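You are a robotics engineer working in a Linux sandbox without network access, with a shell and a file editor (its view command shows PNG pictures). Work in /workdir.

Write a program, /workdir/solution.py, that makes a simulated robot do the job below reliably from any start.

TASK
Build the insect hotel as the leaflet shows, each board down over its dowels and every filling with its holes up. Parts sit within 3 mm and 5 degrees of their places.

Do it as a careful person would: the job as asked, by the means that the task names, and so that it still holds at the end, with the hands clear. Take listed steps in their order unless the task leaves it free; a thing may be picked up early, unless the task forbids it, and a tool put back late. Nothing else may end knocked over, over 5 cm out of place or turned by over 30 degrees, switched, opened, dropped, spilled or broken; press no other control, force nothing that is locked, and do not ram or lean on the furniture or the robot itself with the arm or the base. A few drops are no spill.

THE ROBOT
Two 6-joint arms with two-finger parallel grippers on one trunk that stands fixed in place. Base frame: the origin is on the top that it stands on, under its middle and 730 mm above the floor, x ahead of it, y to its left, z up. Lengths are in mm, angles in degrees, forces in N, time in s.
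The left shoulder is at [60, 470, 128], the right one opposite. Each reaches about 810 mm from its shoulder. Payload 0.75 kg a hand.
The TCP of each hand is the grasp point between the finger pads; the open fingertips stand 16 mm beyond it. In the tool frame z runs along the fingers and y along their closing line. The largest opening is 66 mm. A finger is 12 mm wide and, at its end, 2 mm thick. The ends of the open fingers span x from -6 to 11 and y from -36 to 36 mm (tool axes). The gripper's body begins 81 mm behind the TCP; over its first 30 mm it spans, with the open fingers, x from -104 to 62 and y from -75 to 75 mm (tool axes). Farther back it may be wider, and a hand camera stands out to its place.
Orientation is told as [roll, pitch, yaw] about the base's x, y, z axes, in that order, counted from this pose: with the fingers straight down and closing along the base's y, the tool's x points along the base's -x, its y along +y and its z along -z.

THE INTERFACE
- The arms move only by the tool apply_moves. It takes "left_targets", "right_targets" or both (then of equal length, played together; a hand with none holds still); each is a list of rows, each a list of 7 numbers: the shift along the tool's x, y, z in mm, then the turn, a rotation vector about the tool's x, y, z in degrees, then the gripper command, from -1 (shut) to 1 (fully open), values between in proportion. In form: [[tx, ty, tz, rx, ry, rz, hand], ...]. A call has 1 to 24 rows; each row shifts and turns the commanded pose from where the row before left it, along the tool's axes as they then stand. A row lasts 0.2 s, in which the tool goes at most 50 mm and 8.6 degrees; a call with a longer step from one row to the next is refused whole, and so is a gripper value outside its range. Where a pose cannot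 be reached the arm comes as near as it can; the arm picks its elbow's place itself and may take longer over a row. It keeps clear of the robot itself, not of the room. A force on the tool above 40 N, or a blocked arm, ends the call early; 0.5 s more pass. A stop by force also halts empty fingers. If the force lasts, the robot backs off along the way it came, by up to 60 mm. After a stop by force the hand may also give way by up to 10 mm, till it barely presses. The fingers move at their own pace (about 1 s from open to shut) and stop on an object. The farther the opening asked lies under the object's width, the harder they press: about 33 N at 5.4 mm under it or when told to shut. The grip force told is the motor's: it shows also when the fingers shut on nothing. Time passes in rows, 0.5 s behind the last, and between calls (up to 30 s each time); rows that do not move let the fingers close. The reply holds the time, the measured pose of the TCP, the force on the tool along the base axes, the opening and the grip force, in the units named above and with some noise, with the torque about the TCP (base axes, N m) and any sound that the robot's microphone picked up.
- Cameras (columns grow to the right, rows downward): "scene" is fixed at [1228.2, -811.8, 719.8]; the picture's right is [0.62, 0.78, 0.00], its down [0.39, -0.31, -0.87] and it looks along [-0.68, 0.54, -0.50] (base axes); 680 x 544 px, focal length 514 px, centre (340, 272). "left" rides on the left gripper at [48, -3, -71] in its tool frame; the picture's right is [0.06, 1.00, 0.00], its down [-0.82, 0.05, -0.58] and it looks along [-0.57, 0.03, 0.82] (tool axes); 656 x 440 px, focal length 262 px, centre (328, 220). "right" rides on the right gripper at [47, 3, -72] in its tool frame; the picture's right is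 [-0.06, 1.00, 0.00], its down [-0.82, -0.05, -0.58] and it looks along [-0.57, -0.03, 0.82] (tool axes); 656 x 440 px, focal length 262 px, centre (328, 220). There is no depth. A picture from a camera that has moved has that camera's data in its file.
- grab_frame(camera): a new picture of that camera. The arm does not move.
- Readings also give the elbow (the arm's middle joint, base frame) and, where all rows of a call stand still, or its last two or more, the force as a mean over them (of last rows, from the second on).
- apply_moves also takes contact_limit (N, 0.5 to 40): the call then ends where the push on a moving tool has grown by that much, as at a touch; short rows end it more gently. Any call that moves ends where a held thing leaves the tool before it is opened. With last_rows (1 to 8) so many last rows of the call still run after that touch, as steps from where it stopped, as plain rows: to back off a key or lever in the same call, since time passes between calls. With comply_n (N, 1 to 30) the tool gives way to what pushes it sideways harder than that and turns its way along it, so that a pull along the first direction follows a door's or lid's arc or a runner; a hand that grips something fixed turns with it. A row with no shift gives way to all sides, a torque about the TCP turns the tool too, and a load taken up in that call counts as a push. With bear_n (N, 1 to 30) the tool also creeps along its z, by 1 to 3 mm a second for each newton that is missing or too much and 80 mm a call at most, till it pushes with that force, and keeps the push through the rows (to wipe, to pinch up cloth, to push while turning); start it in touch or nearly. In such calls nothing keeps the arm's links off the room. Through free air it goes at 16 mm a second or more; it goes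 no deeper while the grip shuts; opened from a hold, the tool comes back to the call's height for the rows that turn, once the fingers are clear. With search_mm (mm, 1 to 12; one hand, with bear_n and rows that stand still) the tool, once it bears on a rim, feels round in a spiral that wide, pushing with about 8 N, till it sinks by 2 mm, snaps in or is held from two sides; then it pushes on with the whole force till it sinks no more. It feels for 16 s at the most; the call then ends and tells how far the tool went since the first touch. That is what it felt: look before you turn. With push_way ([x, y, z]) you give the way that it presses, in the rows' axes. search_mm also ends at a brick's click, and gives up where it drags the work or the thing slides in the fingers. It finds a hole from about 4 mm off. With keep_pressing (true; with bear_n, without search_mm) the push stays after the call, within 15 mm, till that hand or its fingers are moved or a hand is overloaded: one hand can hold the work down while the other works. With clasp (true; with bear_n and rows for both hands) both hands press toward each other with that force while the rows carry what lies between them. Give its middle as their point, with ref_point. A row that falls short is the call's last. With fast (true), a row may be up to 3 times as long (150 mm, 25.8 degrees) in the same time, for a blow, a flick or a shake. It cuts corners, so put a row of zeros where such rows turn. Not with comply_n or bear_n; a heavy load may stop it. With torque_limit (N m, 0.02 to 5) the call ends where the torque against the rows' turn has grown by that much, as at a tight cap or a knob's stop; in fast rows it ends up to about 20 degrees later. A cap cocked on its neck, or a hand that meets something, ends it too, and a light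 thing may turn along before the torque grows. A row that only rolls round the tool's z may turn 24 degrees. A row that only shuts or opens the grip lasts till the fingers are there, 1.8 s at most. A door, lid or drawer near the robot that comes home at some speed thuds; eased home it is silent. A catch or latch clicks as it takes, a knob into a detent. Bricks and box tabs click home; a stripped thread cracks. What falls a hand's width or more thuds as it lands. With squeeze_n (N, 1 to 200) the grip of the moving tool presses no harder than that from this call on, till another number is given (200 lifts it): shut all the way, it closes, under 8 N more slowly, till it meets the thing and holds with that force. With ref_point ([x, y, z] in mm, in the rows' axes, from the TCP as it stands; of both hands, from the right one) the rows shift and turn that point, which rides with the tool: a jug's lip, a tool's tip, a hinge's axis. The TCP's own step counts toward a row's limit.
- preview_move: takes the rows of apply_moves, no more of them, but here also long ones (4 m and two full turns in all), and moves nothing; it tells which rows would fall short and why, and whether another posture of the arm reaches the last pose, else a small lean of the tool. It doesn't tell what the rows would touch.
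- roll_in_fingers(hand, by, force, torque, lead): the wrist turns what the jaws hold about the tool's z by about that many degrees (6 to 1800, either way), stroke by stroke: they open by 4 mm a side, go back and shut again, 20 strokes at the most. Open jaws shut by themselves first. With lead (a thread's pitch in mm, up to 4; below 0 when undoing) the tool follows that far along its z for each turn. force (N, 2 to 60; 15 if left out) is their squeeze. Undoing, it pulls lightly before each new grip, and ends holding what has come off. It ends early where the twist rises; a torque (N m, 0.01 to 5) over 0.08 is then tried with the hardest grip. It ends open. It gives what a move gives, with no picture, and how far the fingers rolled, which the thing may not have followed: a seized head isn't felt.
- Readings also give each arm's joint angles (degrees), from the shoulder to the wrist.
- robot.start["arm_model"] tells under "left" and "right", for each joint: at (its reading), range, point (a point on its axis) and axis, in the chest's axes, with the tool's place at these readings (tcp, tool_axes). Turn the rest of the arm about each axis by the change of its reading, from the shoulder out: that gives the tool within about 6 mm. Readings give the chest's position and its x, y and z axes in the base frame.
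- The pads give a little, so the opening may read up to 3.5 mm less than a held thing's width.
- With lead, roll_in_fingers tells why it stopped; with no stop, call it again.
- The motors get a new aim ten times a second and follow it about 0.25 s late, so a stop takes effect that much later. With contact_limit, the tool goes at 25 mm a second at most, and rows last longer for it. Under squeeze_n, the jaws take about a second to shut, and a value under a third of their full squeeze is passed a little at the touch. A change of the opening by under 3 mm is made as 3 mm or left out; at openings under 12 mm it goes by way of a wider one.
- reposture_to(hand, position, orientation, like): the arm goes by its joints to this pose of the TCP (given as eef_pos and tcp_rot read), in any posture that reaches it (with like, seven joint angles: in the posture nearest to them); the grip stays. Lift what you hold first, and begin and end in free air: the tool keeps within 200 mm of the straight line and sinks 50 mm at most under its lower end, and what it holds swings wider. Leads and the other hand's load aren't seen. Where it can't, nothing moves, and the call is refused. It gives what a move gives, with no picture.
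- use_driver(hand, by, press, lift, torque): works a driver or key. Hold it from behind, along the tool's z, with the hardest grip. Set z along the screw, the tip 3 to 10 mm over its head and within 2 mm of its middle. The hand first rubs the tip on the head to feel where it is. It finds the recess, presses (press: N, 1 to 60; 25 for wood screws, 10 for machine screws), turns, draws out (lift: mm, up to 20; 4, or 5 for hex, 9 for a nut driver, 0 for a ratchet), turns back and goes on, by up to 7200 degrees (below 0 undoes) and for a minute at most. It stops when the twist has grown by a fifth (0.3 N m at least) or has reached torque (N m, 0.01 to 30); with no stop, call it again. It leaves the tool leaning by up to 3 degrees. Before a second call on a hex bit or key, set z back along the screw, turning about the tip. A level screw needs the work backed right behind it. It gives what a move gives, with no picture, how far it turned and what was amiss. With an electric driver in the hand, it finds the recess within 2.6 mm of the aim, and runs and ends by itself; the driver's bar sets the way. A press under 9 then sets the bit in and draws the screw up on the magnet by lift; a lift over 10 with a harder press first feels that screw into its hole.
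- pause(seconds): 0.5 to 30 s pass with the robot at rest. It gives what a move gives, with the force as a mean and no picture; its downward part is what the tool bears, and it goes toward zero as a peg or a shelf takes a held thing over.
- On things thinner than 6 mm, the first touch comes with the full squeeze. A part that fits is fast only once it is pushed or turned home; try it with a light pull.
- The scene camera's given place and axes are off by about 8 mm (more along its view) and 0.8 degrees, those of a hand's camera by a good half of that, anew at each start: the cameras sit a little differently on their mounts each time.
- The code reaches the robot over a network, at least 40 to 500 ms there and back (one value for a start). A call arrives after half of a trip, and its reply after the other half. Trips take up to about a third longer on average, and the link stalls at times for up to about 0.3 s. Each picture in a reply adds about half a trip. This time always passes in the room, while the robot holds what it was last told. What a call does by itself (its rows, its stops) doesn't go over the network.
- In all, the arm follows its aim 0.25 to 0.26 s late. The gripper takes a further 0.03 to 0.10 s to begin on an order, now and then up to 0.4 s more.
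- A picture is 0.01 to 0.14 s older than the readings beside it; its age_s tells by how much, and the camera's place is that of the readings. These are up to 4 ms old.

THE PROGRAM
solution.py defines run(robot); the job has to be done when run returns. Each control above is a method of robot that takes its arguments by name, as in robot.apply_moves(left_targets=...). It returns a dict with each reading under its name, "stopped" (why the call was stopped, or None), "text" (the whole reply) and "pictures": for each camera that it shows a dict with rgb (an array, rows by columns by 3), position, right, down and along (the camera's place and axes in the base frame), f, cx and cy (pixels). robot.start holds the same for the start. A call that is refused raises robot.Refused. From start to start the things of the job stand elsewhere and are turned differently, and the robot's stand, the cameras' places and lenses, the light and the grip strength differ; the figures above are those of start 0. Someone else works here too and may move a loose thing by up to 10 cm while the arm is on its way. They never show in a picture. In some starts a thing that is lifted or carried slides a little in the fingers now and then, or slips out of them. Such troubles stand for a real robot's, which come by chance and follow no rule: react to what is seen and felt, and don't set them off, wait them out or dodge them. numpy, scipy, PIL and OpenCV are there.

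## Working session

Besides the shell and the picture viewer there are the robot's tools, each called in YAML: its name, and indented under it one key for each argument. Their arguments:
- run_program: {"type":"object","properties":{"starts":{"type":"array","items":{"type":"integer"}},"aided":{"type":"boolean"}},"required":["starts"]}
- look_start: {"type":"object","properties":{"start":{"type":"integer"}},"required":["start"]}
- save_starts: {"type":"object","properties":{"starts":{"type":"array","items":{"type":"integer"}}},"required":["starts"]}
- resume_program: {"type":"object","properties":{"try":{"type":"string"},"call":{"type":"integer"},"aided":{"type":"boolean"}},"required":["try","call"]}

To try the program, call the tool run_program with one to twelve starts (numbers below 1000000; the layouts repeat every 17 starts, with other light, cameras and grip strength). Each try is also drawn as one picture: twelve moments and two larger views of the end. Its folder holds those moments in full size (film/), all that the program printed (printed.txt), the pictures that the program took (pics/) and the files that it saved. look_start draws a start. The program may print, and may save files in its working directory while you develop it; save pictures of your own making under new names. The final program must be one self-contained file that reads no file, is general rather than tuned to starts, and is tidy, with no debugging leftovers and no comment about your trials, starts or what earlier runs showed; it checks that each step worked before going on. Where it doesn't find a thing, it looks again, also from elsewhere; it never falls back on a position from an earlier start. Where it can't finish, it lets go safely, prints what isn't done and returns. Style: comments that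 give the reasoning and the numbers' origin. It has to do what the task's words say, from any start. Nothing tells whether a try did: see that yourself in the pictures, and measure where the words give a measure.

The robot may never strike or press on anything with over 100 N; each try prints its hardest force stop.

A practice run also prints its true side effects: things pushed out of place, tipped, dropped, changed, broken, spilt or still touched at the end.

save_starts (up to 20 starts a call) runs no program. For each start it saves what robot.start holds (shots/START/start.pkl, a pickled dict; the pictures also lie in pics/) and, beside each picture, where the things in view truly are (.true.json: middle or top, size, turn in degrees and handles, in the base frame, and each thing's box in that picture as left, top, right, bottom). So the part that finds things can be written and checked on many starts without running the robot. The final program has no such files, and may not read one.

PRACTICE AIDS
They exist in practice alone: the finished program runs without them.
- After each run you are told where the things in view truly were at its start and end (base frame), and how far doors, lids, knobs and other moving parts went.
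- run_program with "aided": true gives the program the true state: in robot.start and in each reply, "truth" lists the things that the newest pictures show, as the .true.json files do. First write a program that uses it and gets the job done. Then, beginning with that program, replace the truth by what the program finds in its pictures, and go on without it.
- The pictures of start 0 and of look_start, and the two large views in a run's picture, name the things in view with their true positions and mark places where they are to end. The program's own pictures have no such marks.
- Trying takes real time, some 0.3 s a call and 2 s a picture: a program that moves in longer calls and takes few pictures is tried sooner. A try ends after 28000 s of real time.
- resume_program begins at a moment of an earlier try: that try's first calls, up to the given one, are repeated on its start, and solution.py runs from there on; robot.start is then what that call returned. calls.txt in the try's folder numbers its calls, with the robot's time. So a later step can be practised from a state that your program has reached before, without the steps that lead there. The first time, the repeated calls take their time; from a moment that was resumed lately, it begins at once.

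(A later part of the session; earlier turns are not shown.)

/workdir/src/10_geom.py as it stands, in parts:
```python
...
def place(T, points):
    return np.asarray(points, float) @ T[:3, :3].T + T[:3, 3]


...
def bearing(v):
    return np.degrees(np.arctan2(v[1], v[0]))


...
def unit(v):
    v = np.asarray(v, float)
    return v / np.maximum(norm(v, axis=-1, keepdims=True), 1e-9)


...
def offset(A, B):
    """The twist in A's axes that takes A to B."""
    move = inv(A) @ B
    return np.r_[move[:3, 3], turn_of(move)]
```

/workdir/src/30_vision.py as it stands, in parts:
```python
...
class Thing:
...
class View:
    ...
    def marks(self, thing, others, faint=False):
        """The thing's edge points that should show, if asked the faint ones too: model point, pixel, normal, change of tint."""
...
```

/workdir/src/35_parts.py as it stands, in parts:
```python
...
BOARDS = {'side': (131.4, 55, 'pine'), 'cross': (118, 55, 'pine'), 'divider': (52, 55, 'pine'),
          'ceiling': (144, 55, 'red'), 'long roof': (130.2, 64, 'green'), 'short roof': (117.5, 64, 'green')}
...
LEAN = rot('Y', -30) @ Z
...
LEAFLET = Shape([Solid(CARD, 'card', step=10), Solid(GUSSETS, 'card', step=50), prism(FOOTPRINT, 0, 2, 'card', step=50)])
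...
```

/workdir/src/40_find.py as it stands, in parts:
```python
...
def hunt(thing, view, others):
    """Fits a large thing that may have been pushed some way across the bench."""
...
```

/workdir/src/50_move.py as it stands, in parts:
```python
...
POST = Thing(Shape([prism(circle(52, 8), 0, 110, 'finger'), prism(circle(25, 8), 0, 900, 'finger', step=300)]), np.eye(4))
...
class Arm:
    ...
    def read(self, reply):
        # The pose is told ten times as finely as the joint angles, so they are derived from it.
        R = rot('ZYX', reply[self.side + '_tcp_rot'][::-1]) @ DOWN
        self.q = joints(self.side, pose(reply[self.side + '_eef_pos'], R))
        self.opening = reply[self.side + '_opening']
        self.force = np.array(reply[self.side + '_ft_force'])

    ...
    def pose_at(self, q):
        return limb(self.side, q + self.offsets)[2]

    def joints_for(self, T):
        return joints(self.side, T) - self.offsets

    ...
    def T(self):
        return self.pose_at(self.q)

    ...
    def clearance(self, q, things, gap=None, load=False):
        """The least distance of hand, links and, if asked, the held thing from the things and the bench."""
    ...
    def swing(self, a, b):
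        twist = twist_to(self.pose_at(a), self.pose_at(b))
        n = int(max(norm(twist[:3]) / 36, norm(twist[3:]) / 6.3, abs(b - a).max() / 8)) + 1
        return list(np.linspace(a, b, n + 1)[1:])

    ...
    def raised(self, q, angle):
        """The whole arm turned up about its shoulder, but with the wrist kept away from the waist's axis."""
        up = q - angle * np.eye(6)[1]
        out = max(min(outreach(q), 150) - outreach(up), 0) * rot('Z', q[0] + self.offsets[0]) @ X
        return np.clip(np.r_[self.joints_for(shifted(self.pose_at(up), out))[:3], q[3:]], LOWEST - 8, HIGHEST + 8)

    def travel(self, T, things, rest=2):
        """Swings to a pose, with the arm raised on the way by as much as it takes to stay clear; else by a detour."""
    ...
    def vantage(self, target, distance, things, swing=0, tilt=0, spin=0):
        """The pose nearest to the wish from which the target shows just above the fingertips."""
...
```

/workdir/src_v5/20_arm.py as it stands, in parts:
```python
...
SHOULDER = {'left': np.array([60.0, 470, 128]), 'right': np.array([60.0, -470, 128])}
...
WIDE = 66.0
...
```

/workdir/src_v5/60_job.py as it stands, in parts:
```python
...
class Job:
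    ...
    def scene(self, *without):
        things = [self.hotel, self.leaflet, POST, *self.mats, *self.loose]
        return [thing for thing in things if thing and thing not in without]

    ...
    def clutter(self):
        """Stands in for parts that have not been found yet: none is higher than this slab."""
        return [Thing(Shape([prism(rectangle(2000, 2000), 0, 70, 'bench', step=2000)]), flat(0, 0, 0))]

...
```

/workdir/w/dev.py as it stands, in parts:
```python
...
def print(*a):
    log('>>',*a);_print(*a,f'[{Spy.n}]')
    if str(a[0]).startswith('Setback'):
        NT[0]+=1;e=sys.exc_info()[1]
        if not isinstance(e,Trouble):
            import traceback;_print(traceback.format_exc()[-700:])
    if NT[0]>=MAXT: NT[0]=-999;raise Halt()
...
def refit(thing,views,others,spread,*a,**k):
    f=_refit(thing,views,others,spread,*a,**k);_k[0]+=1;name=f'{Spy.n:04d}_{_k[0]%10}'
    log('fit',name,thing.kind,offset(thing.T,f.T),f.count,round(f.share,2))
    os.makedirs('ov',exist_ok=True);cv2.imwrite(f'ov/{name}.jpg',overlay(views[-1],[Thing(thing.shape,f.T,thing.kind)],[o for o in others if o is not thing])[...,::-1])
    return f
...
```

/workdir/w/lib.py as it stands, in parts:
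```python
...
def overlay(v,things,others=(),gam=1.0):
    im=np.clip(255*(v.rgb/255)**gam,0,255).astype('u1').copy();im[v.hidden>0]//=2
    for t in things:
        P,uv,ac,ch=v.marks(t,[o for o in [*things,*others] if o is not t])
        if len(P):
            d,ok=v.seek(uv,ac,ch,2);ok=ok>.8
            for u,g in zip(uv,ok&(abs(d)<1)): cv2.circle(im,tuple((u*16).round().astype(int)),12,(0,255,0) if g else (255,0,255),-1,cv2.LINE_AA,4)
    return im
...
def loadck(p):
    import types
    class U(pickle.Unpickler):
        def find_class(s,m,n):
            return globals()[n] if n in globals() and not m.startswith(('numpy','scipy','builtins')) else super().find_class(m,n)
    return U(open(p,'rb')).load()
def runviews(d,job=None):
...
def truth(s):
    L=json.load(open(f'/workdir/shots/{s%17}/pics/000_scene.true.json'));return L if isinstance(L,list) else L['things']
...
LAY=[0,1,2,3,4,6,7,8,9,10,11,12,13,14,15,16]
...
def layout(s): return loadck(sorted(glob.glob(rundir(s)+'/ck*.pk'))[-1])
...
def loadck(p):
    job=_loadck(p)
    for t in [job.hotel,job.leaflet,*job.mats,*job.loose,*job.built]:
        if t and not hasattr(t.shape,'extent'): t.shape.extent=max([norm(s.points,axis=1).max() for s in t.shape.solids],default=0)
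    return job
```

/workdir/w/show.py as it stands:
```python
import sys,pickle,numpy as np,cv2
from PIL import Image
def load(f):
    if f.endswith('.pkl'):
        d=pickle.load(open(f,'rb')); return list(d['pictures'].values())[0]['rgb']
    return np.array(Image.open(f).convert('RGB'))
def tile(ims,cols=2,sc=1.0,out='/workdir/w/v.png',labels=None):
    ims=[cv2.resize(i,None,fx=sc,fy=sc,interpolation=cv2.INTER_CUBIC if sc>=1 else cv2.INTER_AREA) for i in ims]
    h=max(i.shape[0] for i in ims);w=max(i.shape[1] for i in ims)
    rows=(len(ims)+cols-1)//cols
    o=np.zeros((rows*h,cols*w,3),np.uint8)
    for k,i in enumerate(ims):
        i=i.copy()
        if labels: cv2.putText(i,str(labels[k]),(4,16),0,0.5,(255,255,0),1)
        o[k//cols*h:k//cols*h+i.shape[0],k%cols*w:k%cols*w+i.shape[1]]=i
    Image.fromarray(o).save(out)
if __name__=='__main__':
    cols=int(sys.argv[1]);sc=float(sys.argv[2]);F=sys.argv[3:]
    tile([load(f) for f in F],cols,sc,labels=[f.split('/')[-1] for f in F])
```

```bash
cd /workdir; grep -n "STEP\|>>" runs/034_start43/log.txt | head -50; awk '/STEP return_leaflet/{f=1} f' runs/034_start43/log.txt | head -50 | cut -c1-200
```

```text
1:[0 0s] STEP prepare 0
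34:[34 68s] STEP explore 0
54:[51 105s] STEP bring_hotel 0
56:[51 105s] STEP advance 0
96:[82 163s] STEP bring_hotel 1
116:[102 193s] STEP advance 1
320:[274 443s] STEP advance 2
377:[312 507s] STEP advance 3
431:[353 577s] STEP advance 4
499:[398 647s] STEP advance 5
557:[435 706s] STEP advance 6
627:[482 780s] STEP advance 7
676:[520 838s] STEP advance 8
763:[598 959s] STEP clear_leaflet 9
777:[614 987s] STEP bring_hotel 9
792:[629 1011s] STEP advance 9
834:[656 1057s] STEP advance 10
887:[682 1102s] STEP advance 11
934:[710 1156s] STEP advance 12
986:[737 1203s] STEP advance 13
1031:[765 1251s] STEP advance 14
1079:[796 1304s] STEP advance 15
1119:[825 1350s] STEP advance 16
1178:[877 1437s] STEP advance 17
1224:[906 1491s] STEP inspect 18
1266:[910 1502s] STEP free_hand 18
1269:[911 1505s] STEP return_leaflet 18
1271:[913 1509s] >> Setback with 18 parts built in: the leaflet needs another grip
1292:[950 1647s] >> Setback with 18 parts built in: the hotel is not to be found
1314:[988 1796s] >> Setback with 18 parts built in: the hotel is not to be found
1336:[1026 1942s] >> Setback with 18 parts built in: the hotel is not to be found
1358:[1064 2091s] >> Setback with 18 parts built in: the hotel is not to be found
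1380:[1102 2240s] >> Setback with 18 parts built in: the hotel is not to be found
1402:[1140 2386s] >> Setback with 18 parts built in: the hotel is not to be found
1424:[1178 2528s] >> Setback with 18 parts built in: the hotel is not to be found
1446:[1216 2667s] >> Setback with 18 parts built in: the hotel is not to be found
1468:[1254 2810s] >> Setback with 18 parts built in: the hotel is not to be found
1490:[1292 2954s] >> Setback with 18 parts built in: the hotel is not to be found
1512:[1330 3096s] >> Setback with 18 parts built in: the hotel is not to be found
1534:[1368 3237s] >> Setback with 18 parts built in: the hotel is not to be found
1556:[1406 3380s] >> Setback with 18 parts built in: the hotel is not to be found
1578:[1444 3520s] >> Setback with 18 parts built in: the hotel is not to be found
1600:[1482 3666s] >> Setback with 18 parts built in: the hotel is not to be found
1622:[1520 3814s] >> Setback with 18 parts built in: the hotel is not to be found
1644:[1558 3960s] >> Setback with 18 parts built in: the hotel is not to be found
1666:[1596 4109s] >> Setback with 18 parts built in: the hotel is not to be found
1688:[1634 4258s] >> Setback with 18 parts built in: the hotel is not to be found
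1710:[1672 4407s] >> Setback with 18 parts built in: the hotel is not to be found
1732:[1710 4557s] >> Setback with 18 parts built in: the hotel is not to be found
[911 1505s] STEP return_leaflet 18
[912 1509s] l travel 11 [117.  93. 305.] err [-4.9  2.7 -1.9 -0.2 -1.8 -0.4] dq [-155  -87  218  156  -76 -145] F [ 0.2 -7.8  3.6] op 43.4 
[913 1509s] >> Setback with 18 parts built in: the leaflet needs another grip
[913 1509s] CHECKPOINT 913
[914 1512s] l travel 9 [425.  61. 204.] err [ 3.  -3.8 -6.4 -0.4  1.2 -0.6] dq [  45  198 -232 -132   86   75] F [-10.3  11.4  -5.8] op 66.0 
[916 1518s] l travel 6 [368.  26. 210.] err [-2.8  1.6 13.6 -0.6 -1.2 -0.1] dq [ -47 -147   10   81   26  -25] F [ 5.2 -5.4  8.3] op 66.0 
[918 1525s] l travel 12 [465. 117. 183.] err [ -0.4   0.4 -13.3   0.4   1.4   0.8] dq [ 17  64 140 -46 -82 -55] F [ 8.5 -6.4  2.3] op 66.0 
[920 1532s] l travel 6 [350. 137. 293.] err [-2.9  0.9  0.3  0.7 -0.5 -0.3] dq [-62 -40  44  93  14 -15] F [ 5.2 -7.   4.2] op 66.0 
[922 1539s] l travel 7 [299.  34. 291.] err [-0.4 -3.  -1.7  0.7 -0.2  0.1] dq [ -41  126 -171   64  105   -8] F [-3.7  9.4 -5.8] op 66.0 
[924 1548s] l travel 13 [457. 189. 290.] err [ 3.7  1.7 -2.2 -1.3  0.9  0.1] dq [ 110   39    7 -176  -26   46] F [ 7.1 -4.   3. ] op 66.0 
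[926 1555s] l travel 7 [422.  65. 206.] err [ 0.4 -0.2 -3.9  0.7 -0.7 -0.1] dq [-36 -13 100 102 -83   1] F [-6.   6.9 -3.9] op 66.0 
[928 1562s] l travel 6 [370.  24. 196.] err [-0.9  0.2 -0.   0.4  0.1 -0.2] dq [-12  11 -20  10  41  21] F [  7.6 -11.3   4.8] op 66.0 
[930 1571s] l travel 12 [466. 118. 195.] err [ 1.   1.1 -1.4 -0.6  0.7  0.4] dq [ 50   7  26 -95 -14   6] F [10.5 -6.6  3.9] op 66.0 
[932 1578s] l travel 6 [348. 140. 293.] err [-5.1  3.7  1.1  0.5 -0.5 -0.2] dq [ -51 -118  132   73   -6  -12] F [ 5.6 -5.6  3. ] op 66.0 
[934 1586s] l travel 7 [301.  34. 291.] err [ 0.9 -3.4 -0.8  0.2 -0.2  0.2] dq [ -19  120 -180   37   76  -10] F [-4.9 10.  -7.4] op 66.0 
[936 1595s] l travel 13 [458. 188. 291.] err [ 4.5  0.4 -0.8 -1.2  0.3 -0. ] dq [  85   59  -54 -136  -24   52] F [10.5 -5.7  6.6] op 66.0 
[938 1604s] l travel 16 [380. 560. 333.] err [-3.2  3.8  1.6 -0.6  0.1 -0. ] dq [105 -11 -17 -50  57  90] F [7.7 2.  4.8] op 66.0 
[939 1609s] r travel 15 [429. -66. 182.] err [  7.9  -1.5 -15.7  -1.7  -0.1  -0.7] dq [ -25  192  -43 -130  -29   28] F [-7.2 -8.7 -3.1] op 66.0 
[941 1616s] r travel 6 [ 467. -115.  183.] err [-1.2 -0.9  0.5  0.3  0.4  0. ] dq [-18 -26  37  51   6 -20] F [9.4 7.2 2.7] op 66.0 
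[943 1624s] r travel 12 [369. -21. 183.] err [ 0.9  1.2  0.5 -0.1 -0.8  0.4] dq [ 26   4  -3 -77 -35 -12] F [-4.4 -7.3 -2. ] op 66.0 
[945 1631s] r travel 6 [ 379. -109.  305.] err [-1.3 -2.2  3.2 -0.2  0.7  0. ] dq [ -25   52 -162   48  174   -9] F [-1.3 -0.1 -4.3] op 66.0 
[947 1638s] r travel 7 [ 459. -187.  277.] err [ 1.7 -0.3 -1.5  0.7  0.1 -0.3] dq [-41 -11  60  66 -76 -11] F [10.   4.9  5.2] op 66.0 
[949 1647s] r travel 13 [296. -37. 273.] err [-1.3  0.1 -4.8 -1.3 -0.5 -0.2] dq [  58   42   34 -112   32   36] F [-3.6 -8.6 -5. ] op 66.0 
[950 1647s] >> Setback with 18 parts built in: the hotel is not to be found
[950 1647s] CHECKPOINT 950
[951 1655s] r travel 7 [422. -62. 196.] err [ 1.   2.6 -1.   0.8  0.4  0.1] dq [-23  40 -47  91 -28 -17] F [-6.7 -6.3 -3. ] op 66.0 
[953 1662s] r travel 6 [ 467. -116.  182.] err [-0.6 -1.9 -0.4  0.2  0.3  0. ] dq [-26 -31  61  39 -11 -30] F [7.4 5.4 1. ] op 66.0 
[955 1671s] r travel 12 [369. -22. 183.] err [ 0.6 -0.   0.2 -1.  -0.3 -0.2] dq [  25   73 -124  -83  124   14] F [-4.5 -9.1 -4. ] op 66.0 
[957 1678s] r travel 6 [ 379. -109.  305.] err [-1.4 -2.3  2.7  1.  -0.   0.2] dq [ -35 -146  196   74 -125  -26] F [ 2.2  3.  -1.5] op 66.0 
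[959 1686s] r travel 7 [ 458. -186.  275.] err [ 1.4  0.3 -3.   0.3  0.5  0. ] dq [-30  38   6  60 -12 -18] F [10.1  6.   4.8] op 66.0 
[961 1695s] r travel 13 [296. -37. 274.] err [-0.4 -0.4 -3.7 -1.4 -0.9 -0.3] dq [  61   47   11 -150   48   39] F [-1.3 -6.7 -3.5] op 66.0 
[963 1704s] r travel 15 [ 385. -559.  323.] err [ 2.1 -2.  -8.4  2.6  0.5  0.5] dq [-152   74   88  235  -41 -120] F [ 6.9 -2.1  4.2] op 66.0 
[964 1708s] l travel 15 [425.  61. 202.] err [ 3.  -3.5 -8.5  1.  -0.6  0.2] dq [-44 138 -79 118 -27 -38] F [-1.6  2.  -0.4] op 66.0 
[966 1715s] l travel 6 [369.  25. 195.] err [-1.7  1.  -1.2  0.7  0.1 -0.5] dq [-18   0  19  22  38  39] F [  7.7 -11.3   4.3] op 66.0 
[968 1723s] l travel 12 [466. 118. 196.] err [ 0.7  1.6 -0.2 -0.7  0.5  0.1] dq [ 52 -16  43 -95 -21  35] F [10.4 -7.1  3.9] op 66.0 
[970 1730s] l travel 6 [350. 138. 295.] err [-2.4  2.   2.5  0.5 -0.1  0.2] dq [-29 -31 -12  51  72 -42] F [ 6.3 -5.9  3.3] op 66.0 
[972 1738s] l travel 7 [300.  34. 290.] err [ 0.3 -2.8 -2.2  0.3 -0.6 -0.2] dq [-35  59 -43  67 -10   8] F [-4.  10.5 -6.9] op 66.0 
[974 1746s] l travel 13 [455. 189. 292.] err [ 1.4  1.5 -0.7 -0.9  0.6  0.3] dq [  73   -2   35 -120  -25   13] F [ 8.  -4.7  3.6] op 66.0 
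[976 1755s] l travel 16 [381. 560. 331.] err [-2.3  3.5  0.  -0.9  0.1 -0.2] dq [112  -4   7 -79  31 107] F [7.5 3.  5. ] op 66.0 
[977 1759s] r travel 15 [425. -66. 183.] err [  3.9  -1.2 -14.8  -1.9  -0.2  -0.5] dq [  13  126   56 -143  -52   45] F [-6.4 -7.2 -2.4] op 66.0 
[979 1766s] r travel 6 [ 468. -115.  182.] err [ 0.  -1.1 -0.4  0.3  0.4  0.2] dq [-30  -1  13  56  13 -50] F [9.  7.1 2.6] op 66.0 
[981 1774s] r travel 12 [370. -20. 182.] err [ 1.2  2.6 -1.  -0.2 -0.9  0.1] dq [ 36  51 -53 -91 -16  27] F [ 0.2 -0.7  1.5] op 66.0 
[983 1780s] r travel 6 [ 379. -110.  305.] err [-0.7 -2.5  3.   0.1  0.6  0.1] dq [-38  13 -90  60 111 -18] F [-0.7  1.4 -3.8] op 66.0 
[985 1787s] r travel 7 [ 459. -187.  277.] err [ 1.7 -0.5 -1.2  0.6 -0.1 -0.1] dq [-36 -16  60  48 -77 -26] F [9.7 5.6 5.5] op 66.0 
[987 1796s] r travel 13 [294. -36. 275.] err [-2.4  0.3 -3.3 -1.2 -0.4 -0.2] dq [  66   50  -10 -101   70   46] F [-2.7 -7.9 -4. ] op 66.0 
[988 1796s] >> Setback with 18 parts built in: the hotel is not to be found
[988 1796s] CHECKPOINT 988
[989 1803s] r travel 7 [422. -62. 196.] err [ 0.9  2.4 -1.9  0.7  0.6  0.1] dq [-27  52 -54 101 -12 -20] F [-7.9 -8.6 -3.8] op 66.0 
[991 1810s] r travel 6 [ 468. -115.  183.] err [ 0.  -0.6  0.3  0.2  0.3  0.3] dq [-20   9 -19  42  33 -44] F [9.3 7.5 2. ] op 66.0 
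[993 1818s] r travel 12 [370. -20. 182.] err [ 1.   2.1 -0.8 -0.4 -1.1 -0.2] dq [  46   42  -36 -125  -18   62] F [-4.8 -9.  -2.9] op 66.0 
```

```bash
cd /workdir; export OMP_NUM_THREADS=1 OPENBLAS_NUM_THREADS=1; cat > w/a1.py <<'E'
exec(open('/workdir/w/lib.py').read())
d='runs/034_start43';job=loadck(d+'/ck0913.pk');V=runviews(d,job)
print(job.leaflet.T[:3,3],bearing(job.leaflet.T[:,0]),job.leaflet_home[:3,3],bearing(job.leaflet_home[:,0]))
ims=[]
for n in (913,915,917,921,940,944):
    v=V[n];
    if n==913: ims.append(overlay(v,[job.leaflet]));continue
    f=hunt(job.hotel,v,job.scene());f0=refit(job.hotel,[v],job.scene(),(4,4,3,.7,.7,2))
    print(n,f.share,f.count,offset(job.hotel.T,f.T),f0.share,f0.count,offset(job.hotel.T,f0.T))
    ims.append(overlay(v,[Thing(job.hotel.shape,f.T)],job.scene(job.hotel)))
show.tile(ims,2,1)
E
python3 w/a1.py
```

```text
[272.51 128.39   0.  ] 9.46441776318212 [325.34 109.81   0.  ] 7.000000000000001
915 0.016666666666666666 840 [-139.01  -42.44    0.64    0.19   -0.15   14.95] 0.0 947 [ 0.38  1.42 -1.24  0.03 -0.03 -0.24]
917 0.025386313465783666 906 [-103.23  -83.52   -2.57    0.27   -0.69   65.45] 0.0 1069 [-4.49  5.36 -4.21 -0.09 -0.53 -1.43]
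921 0.23649754500818332 1222 [ 1.96 -0.32 -0.28  0.25 -0.24  0.14] 0.2325962325962326 1221 [ 1.73  0.02  0.05  0.32 -0.15  0.11]
940 0.08233731739707835 753 [ -15.77 -133.26   -2.27   -0.16    0.1    47.22] 0.05893909626719057 1018 [ 1.07 -0.01 -0.26  0.16 -0.57  0.3 ]
944 0.05916473317865429 862 [156.87 -13.91  -1.99   0.99   1.52 -44.67] 0.009532888465204958 1049 [ 4.07  6.16 -2.57 -0.14  0.23 -0.93]
```

View /workdir/w/v.png

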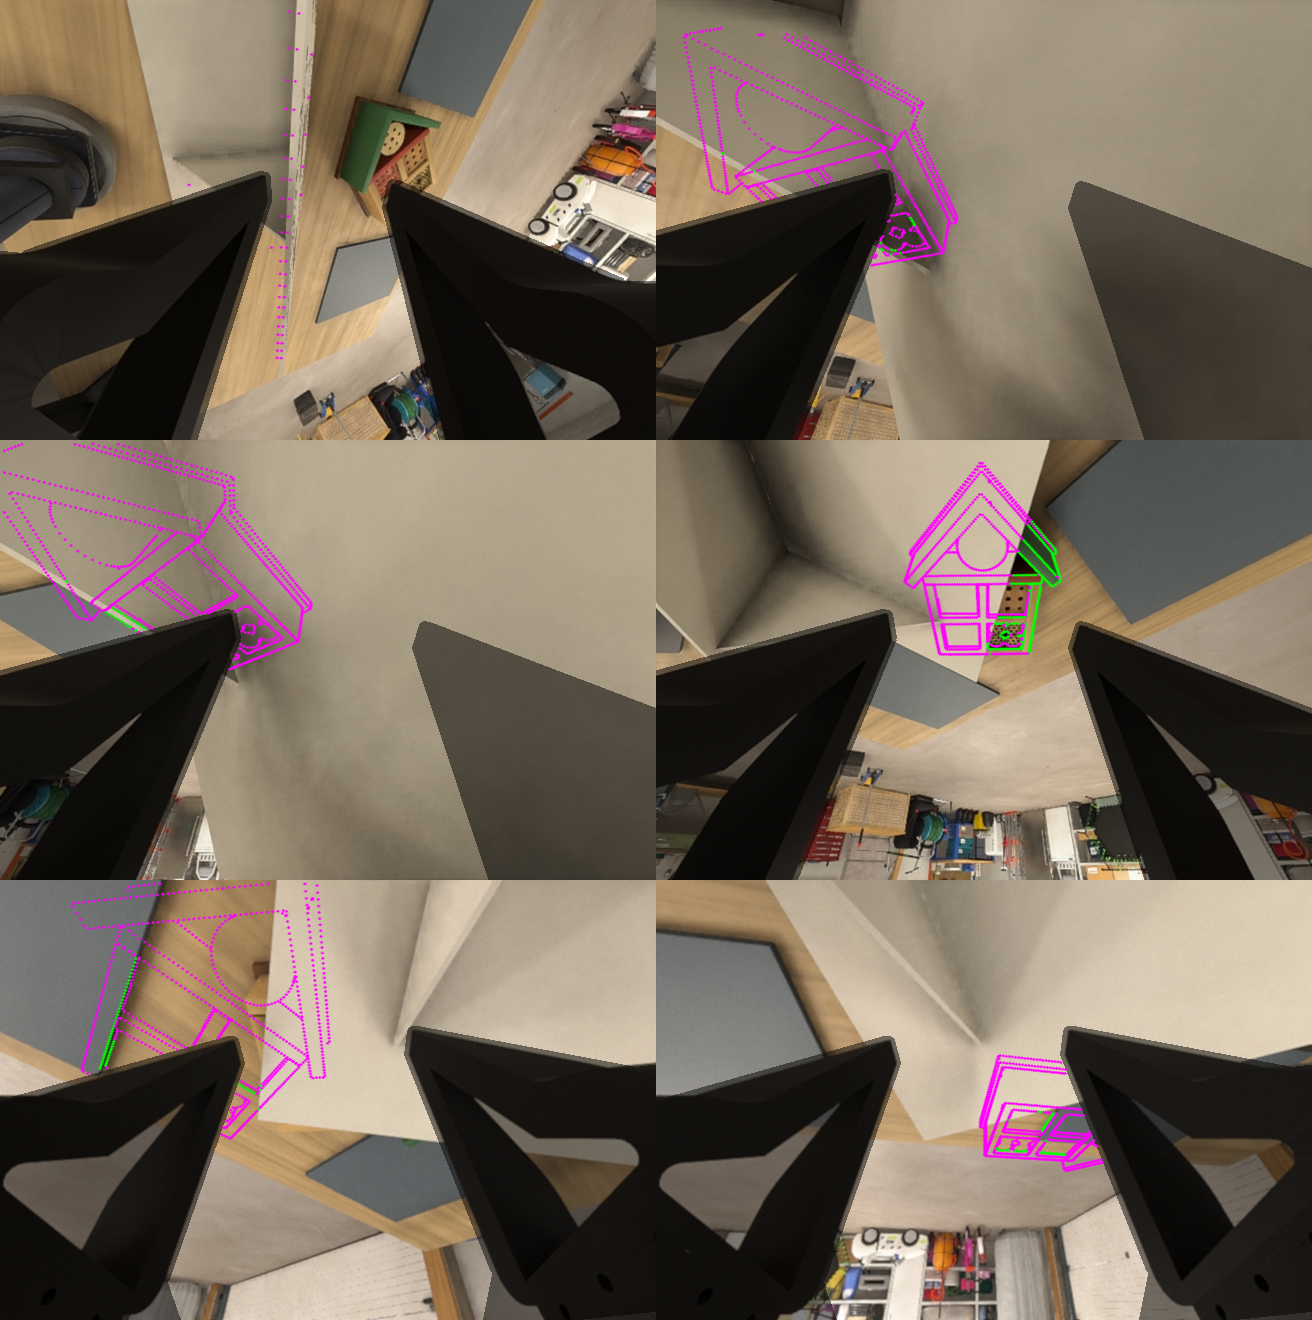

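```bash
cd /workdir; export OMP_NUM_THREADS=1 OPENBLAS_NUM_THREADS=1; sed -n 763,792p runs/034_start43/log.txt | cut -c1-170; cat > w/a1.py <<'E'
exec(open('/workdir/w/lib.py').read())
d='runs/034_start43';job=loadck(d+'/ck0913.pk');V=runviews(d,job)
for c in (598,614,911,913):
    j=loadck(d+f'/ck{c:04d}.pk');print(c,j.leaflet.T[:3,3],bearing(j.leaflet.T[:,0]))
print([ (t['name'],t['centre'],t.get('turn')) for t in truth(9) if 'leaf' in t['name'] or 'card' in t['name']])
arm=job.left
arm.follow=lambda path,*a,**k:print('path',[(arm.pose_at(q)[:3,3].round().tolist(),round(arm.clearance(q,[job.leaflet]),1)) for q in [arm.q]+path])
arm.gap=WIDE
T=arm.vantage(place(job.hotel.T,job.hotel.shape.solids[0].centre),300,job.scene()+job.clutter(),0)
arm.travel(T,job.scene()+job.clutter())
print(arm.q)
E
python3 w/a1.py; ls runs/034_start43/film; sed -n 910,916p runs/034_start43/calls.txt | cut -c1-200
```

```text
[598 959s] STEP clear_leaflet 9
[599 964s] r travel 17 [ 381. -560.  330.] err [-2.4 -3.2 -1.7  2.   0.   0.5] dq [-170   -4   46  196   18 -153] F [ 6.6 -2.1  2.8] op 66.0 
[600 969s] l travel 17 [149.  78. 328.] err [  0.8  -6.6 -13.5   1.9  -1.3  -0.1] dq [-40 159 104 121 -64 -23] F [ 0.6  8.2 -6. ] op 42.9 
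[602 971s] l travel 4 [158.  65. 288.] err [ 0.5  0.4 -2.5 -0.2  0.3  0.5] dq [ 21 -11  54 -39 -37 -62] F [ 0.2 -1.3  3.8] op 42.9 
[604 974s] l settle 4 [165.  45. 282.] err [-0.8  1.1  1.7  0.3  0.4  0. ] dq [  4  10 -60 -26  75  40] F [-0.1 -9.8  4.3] op 42.9 
[605 976s] l settle 4 [166.  44. 280.] err [ 0.2  0.1  0.  -0.2 -0.3  0. ] dq [-10 -18  35  26 -30 -24] F [ -0.5 -10.2   4.4] op 42.9 
[606 977s] l slide 4 [181.  46. 255.] err [ 0.1  0.1  1.3 -0.4 -0.1 -0.2] dq [ -3 -33  26   8 -36   1] F [  0.8 -10.2   4.2] op 42.9 
[607 979s] l grip 0 2.6
[608 980s] l drag 2 [160.  83. 255.] err [-1.3  0.4  0.8  0.3 -0.  -0.5] dq [-22  -4  -7  10  25  43] F [0.2 7.1 0.1] op 2.6 
[609 981s] l drag 1 [161.  81. 255.] err [-1.2 -1.4  0.8  0.2  0.3 -0.3] dq [ -7  34 -69 -18  41  50] F [-0.7  6.9  0.8] op 2.6 
[611 983s] l grip 12.6 12.5
[612 985s] l rise 5 [126.  72. 316.] err [-1.3 -0.5 -0.5  0.6 -0.3  0. ] dq [-28  53 -52  42  64  15] F [ 1.1  8.9 -6.8] op 12.5 
[613 987s] l travel 6 [150. 266. 403.] err [ 0.7  7.1  2.7 -1.7  0.2 -0.2] dq [ 223 -168   85 -159  -63  158] F [ 2.4 -4.6  6.3] op 65.8 
[614 987s] CHECKPOINT 614
[614 987s] STEP bring_hotel 9
[615 994s] l travel 14 [478.  -6. 148.] err [  3.3   1.8 -15.7   1.4   0.8   0.3] dq [ 29 170 -50  13  37  14] F [-7.6 10.6 -1.3] op 23.1 
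[616 994s] fit 0616_3 hotel [ 0.8  0.7  0.5 -0.2 -0.1 -0.1] 529 0.75
[617 996s] l travel 2 [493. -11. 111.] err [-0.2  0.7 -0.9  0.2  0.2 -0.1] dq [  6   4   0 -17  20  26] F [ 0.4 -1.9  3.6] op 23.1 
[618 996s] fit 0618_4 hotel [-0.1 -0.1 -0.3 -0.   0.1 -0. ] 479 0.69
[619 998s] l settle 4 [493. -12.  98.] err [-0.3 -0.3 -1.5 -0.3  0.1  0.2] dq [  0 -10  47 -10 -46 -38] F [ 0.9 -2.7  2.1] op 23.1 
[620 1000s] l slide 4 [494. -12.  68.] err [ 0.2 -0.4  0.5 -0.2  0.1 -0.2] dq [  8  -5  -2 -30 -13  25] F [ 1.7 -2.9  2. ] op 23.1 
[621 1001s] l grip 0 10.9
[622 1002s] l drag 2 [475.   6.  67.] err [-0.1 -1.8  0.9 -0.4 -0.1  0.3] dq [-11   5 -18   4 -16 -54] F [  8.3 -10.6   0.8] op 10.9 
[623 1004s] l drag 2 [455.  29.  67.] err [-1.6 -1.9  1.  -0.6 -0.1  0.2] dq [-21 -21  33  -9 -58 -46] F [ 8.4 -9.7 -1.2] op 10.9 
[624 1005s] l drag 1 [454.  30.  67.] err [-3.1 -1.2  1.  -0.2  0.4 -0. ] dq [-21 -28  26 -43   7  -6] F [-8.3  6.6  0.1] op 10.9 
[626 1007s] l grip 20.9 20.8
[627 1009s] l rise 5 [451.  31. 138.] err [-2.5 -0.1  1.3  0.1  0.4 -0. ] dq [-14 -22   1 -19  51  -9] F [-1.   1.  -3.8] op 20.8 
[628 1011s] l travel 6 [423.  62. 211.] err [ 0.6  0.2  0.1 -0.2  0.  -0. ] dq [ 12  -2   3 -14 -10  11] F [-9.9  9.5 -6.2] op 65.8 
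[629 1011s] CHECKPOINT 629
[629 1011s] STEP advance 9
598 [325.34 109.81   0.  ] 7.000000000000001
614 [294.51 135.39   0.  ] 13.464417763182121
911 [294.51 135.39   0.  ] 13.464417763182121
913 [272.51 128.39   0.  ] 9.46441776318212
[]
path [([118.0, 93.0, 305.0], np.float64(25.3)), ([143.0, 79.0, 294.0], np.float64(6.6)), ([171.0, 66.0, 283.0], np.float64(3.4)), ([201.0, 56.0, 272.0], np.float64(14.6)), ([234.0, 49.0, 261.0], np.float64(28.7)), ([269.0, 45.0, 250.0], np.float64(28.9)), ([305.0, 44.0, 240.0], np.float64(30.0)), ([343.0, 47.0, 230.0], np.float64(30.0)), ([382.0, 54.0, 220.0], np.float64(30.0)), ([422.0, 65.0, 210.0], np.float64(30.0))]
[-94.89   8.72  69.98  27.7  109.71  -7.89]
00_0s.png
01_75s.png
02_219s.png
03_423s.png
04_797s.png
05_1097s.png
06_1671s.png
07_2298s.png
08_2831s.png
09_3315s.png
10_4078s.png
11_4557s.png
910 1501.7 s grab_frame
911 1505.2 s apply_moves
912 1508.6 s apply_moves
913 1508.7 s grab_frame
914 1511.8 s apply_moves
915 1511.9 s grab_frame
916 1517.7 s apply_moves
```

View /workdir/runs/034_start43/film.png

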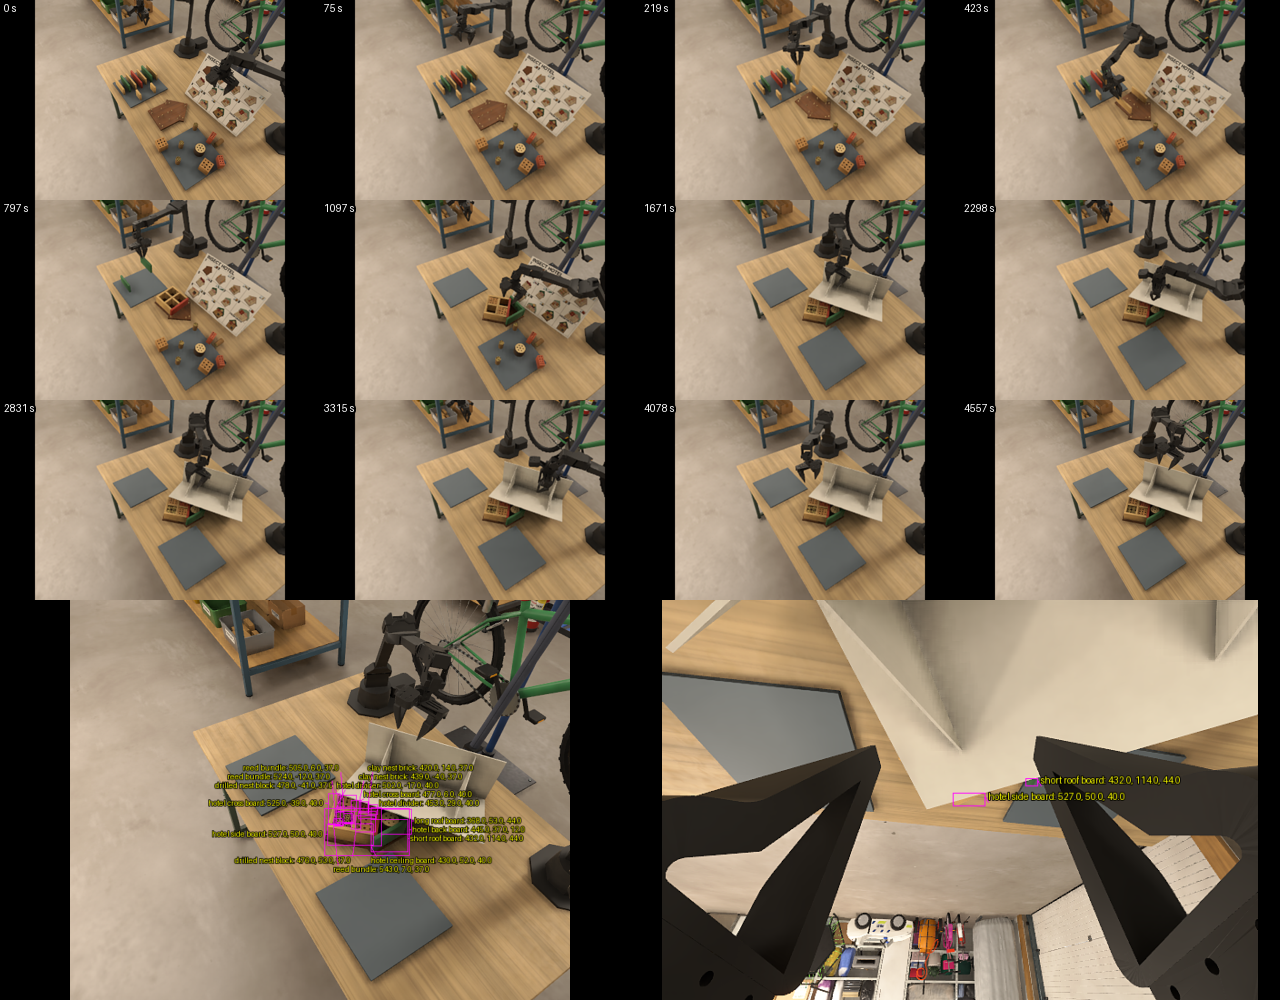

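```bash
cd /workdir; export OMP_NUM_THREADS=1 OPENBLAS_NUM_THREADS=1; cat > w/a1.py <<'E'
exec(open('/workdir/w/lib.py').read())
d='runs/034_start43';job=loadck(d+'/ck0913.pk');V=runviews(d,job)
arm=job.left;arm.gap=WIDE
things=job.scene()+job.clutter()
T=arm.vantage(place(job.hotel.T,job.hotel.shape.solids[0].centre),300,things,0)
a,b=arm.q,arm.joints_for(T)
print(a,b,[ (t.kind,round(arm.clearance(a,[t]),1)) for t in things])
for stops in [[]] + [[arm.raised(a, lift), arm.raised(b, lift)] for lift in (4, 8, 14, 22, 32, 45, 60)]:
    path = [q for u, v in itertools.pairwise([a, *stops, b]) for q in arm.swing(u, v)]
    print(np.array([arm.clearance(q,[job.leaflet]) for q in path]).round(),np.array([arm.clearance(q,[POST]) for q in path]).min().round())
for s in LAY:
    j=layout(s);shoulder = SHOULDER['left'][:2]
    ways = unit([point[:2] - shoulder for point in [j.hotel.T[:3,3] if len(j.places)<3 else j.places[2]] + [part.T[:3, 3] for part in j.loose if part.kind not in BOARDS]])
    A = np.concatenate([shoulder + reach * ways for reach in range(100, 341, 40)])
    edge = np.array([y * Y + 300 * LEAN for y in range(-210, 211, 35)])
    print(s,j.leaflet.T[:2,3],round(bearing(j.leaflet.T[:,0])),KDTree(A).query(place(j.leaflet.T,edge)[:,:2])[0].min().round())
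E
python3 w/a1.py; for s in 35 37 38 40 41 42 44 46 48 49; do echo $s $((s%17)) $(awk '/STEP clear_leaflet/{f=1} /STEP bring_hotel 9/{f=0} f' runs/034_start$s/log.txt | grep -c drag) $(awk '/STEP return_leaflet/{f=1} f' runs/034_start$s/log.txt | grep -c drag); done
```

```text
[-94.89   8.72  69.98  27.7  109.71  -7.89] [-46.68  35.21  41.16  -4.22  96.03   2.54] [('hotel', np.float64(30.0)), ('leaflet', np.float64(25.3)), (None, np.float64(-9.6)), ('mat', np.float64(30.0)), ('mat', np.float64(30.0)), (None, np.float64(30.0))]
[ 7.  3. 15. 29. 29. 30. 30. 30. 30.] 5.0
[30. 29. 21. 30. 30. 30. 30. 30. 30. 30. 30. 30.] -4.0
[30. 30. 30. 30. 30. 30. 30. 30. 30. 30. 30. 30. 30. 30.] -4.0
[30. 30. 30. 30. 30. 30. 30. 30. 30. 30. 30. 30. 30. 30. 30.] -3.0
[30. 30. 30. 30. 30. 30. 30. 30. 30. 30. 30. 30. 30. 30. 30. 30. 30. 30. 30.] -3.0
[30. 30. 30. 30. 30. 30. 30. 30. 30. 30. 30. 30. 30. 30. 30. 30. 30. 30. 30. 30. 30. 30. 30.] -3.0
[30. 30. 30. 30. 30. 30. 30. 30. 30. 30. 30. 30. 30. 30. 30. 30. 30. 30. 30. 30. 30. 30. 30. 30. 30. 30.] -4.0
[30. 30. 30. 30. 30. 30. 30. 30. 30. 30. 30. 30. 30. 30. 30. 30. 30. 30. 30. 30. 30. 30. 30. 30. 30. 30. 30.] -3.0
0 [308.6   12.08] 9 159.0
1 [266.79  60.31] -2 82.0
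2 [264.17 200.39] -42 4.0
3 [288.69 -30.31] -6 101.0
4 [229.01 175.48] -45 6.0
6 [344.92  24.26] -5 57.0
7 [245.57 230.38] -58 7.0
8 [343.75 227.03] -45 10.0
9 [308.67 110.7 ] 5 63.0
10 [374.97 -91.15] -7 119.0
11 [215.37 198.91] -54 5.0
12 [347.04  33.23] -7 30.0
13 [239.48 173.13] -37 1.0
14 [323.35  26.75] -10 54.0
15 [281.89  11.2 ] -9 88.0
16 [302.55  40.78] 1 76.0
35 1 0 0
37 3 0 0
38 4 16 15
40 6 2 2
41 7 18 18
42 8 21 22
44 10 0 0
46 12 2 4
48 14 0 0
49 15 0 0
```

```bash
cd /workdir; export OMP_NUM_THREADS=1 OPENBLAS_NUM_THREADS=1; cp -r src src_v6; cat > w/a2.py <<'E'
exec(open('/workdir/w/lib.py').read())
ims=[]
for s in (35,37,38,40,41,42,43,44,46,48,49,34):
    d=f'runs/034_start{s}';job=loadck(sorted(glob.glob(d+'/ck*.pk'))[0]);V=runviews(d,job)
    ns=[n for n in V if n<=int(sorted(glob.glob(d+'/ck*.pk'))[0][-7:-3])]
    views=[V[n] for n in ns];L=job.leaflet
    t=time.time();f=refit(L,views,job.scene(),(8,8,0.1,0.01,0.01,2),2);t=time.time()-t
    print(s,len(views),'joint',offset(L.T,f.T)[[0,1,5]],round(f.share,2),f.count,round(t,1))
    G=Thing(LEAFLET,f.T);out=[]
    for v in views:
        g=refit(G,[v],job.scene(L),(8,8,0.1,0.01,0.01,2),2)
        if g.count>30: out.append(f'{v.side[0]}{g.count}/{g.share:.1f}:{offset(f.T,g.T)[[0,1,5]].round().astype(int)}')
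    print('   ',' '.join(out))
    v=max(views,key=lambda v:len(v.marks(G,[])[0]));ims.append(overlay(v,[G],job.scene(L)))
show.tile(ims[:6],2,1)
E
python3 w/a2.py
```

```text
35 14 joint [-3.25  0.05  0.52] 0.05 154 0.3
    r57/0.2:[-2  1 -1]
37 14 joint [-5.42  3.46  0.25] 0.21 126 0.3
    r45/0.3:[-1  0  0]
38 13 joint [-1.31 -0.46 -0.7 ] 0.04 361 0.3
    l56/0.3:[-3  4  1] r57/0.2:[ 15 -17   1] r121/0.3:[ 4 10  0] r64/0.3:[ 16 -17   0]
40 14 joint [-2.34  8.35 -0.24] 0.13 199 0.3
    r42/0.6:[-9  0  0] l33/0.1:[-3 -7  1]
41 13 joint [-3.95 -2.19 -0.6 ] 0.11 492 0.4
    l51/0.4:[-1 -1  1] r67/0.5:[ 7 -9  1] r131/0.4:[ 7 -4  0] r137/0.3:[15 -1 -1]
42 12 joint [-4.08 -2.87  0.32] 0.15 459 0.4
    r92/0.3:[ 7  8 -1] r70/0.3:[ 13 -36   1] r110/0.2:[  4 -16  -3] r99/0.3:[ 14 -42  -2]
43 14 joint [-7.26  4.83  2.07] 0.23 190 0.3
    r67/0.4:[5 9 0]
44 14 joint [-1.59 -4.48 -0.1 ] 0.28 165 0.3
    r37/0.6:[-3  5  0] l77/0.4:[0 0 0]
46 13 joint [-4.15 -0.14  0.56] 0.19 151 0.3
    l39/0.7:[ 0 -8  0]
48 14 joint [-3.8  -6.33 -0.85] 0.27 89 0.2
    r38/0.3:[0 0 0]
49 14 joint [-17.16  -2.71   0.5 ] 0.27 135 0.2
    r32/0.4:[-2 10  1]
34 14 joint [-0.76 -9.64 -0.94] 0.16 143 0.3
    l40/0.3:[ 1 -2 -1]
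```

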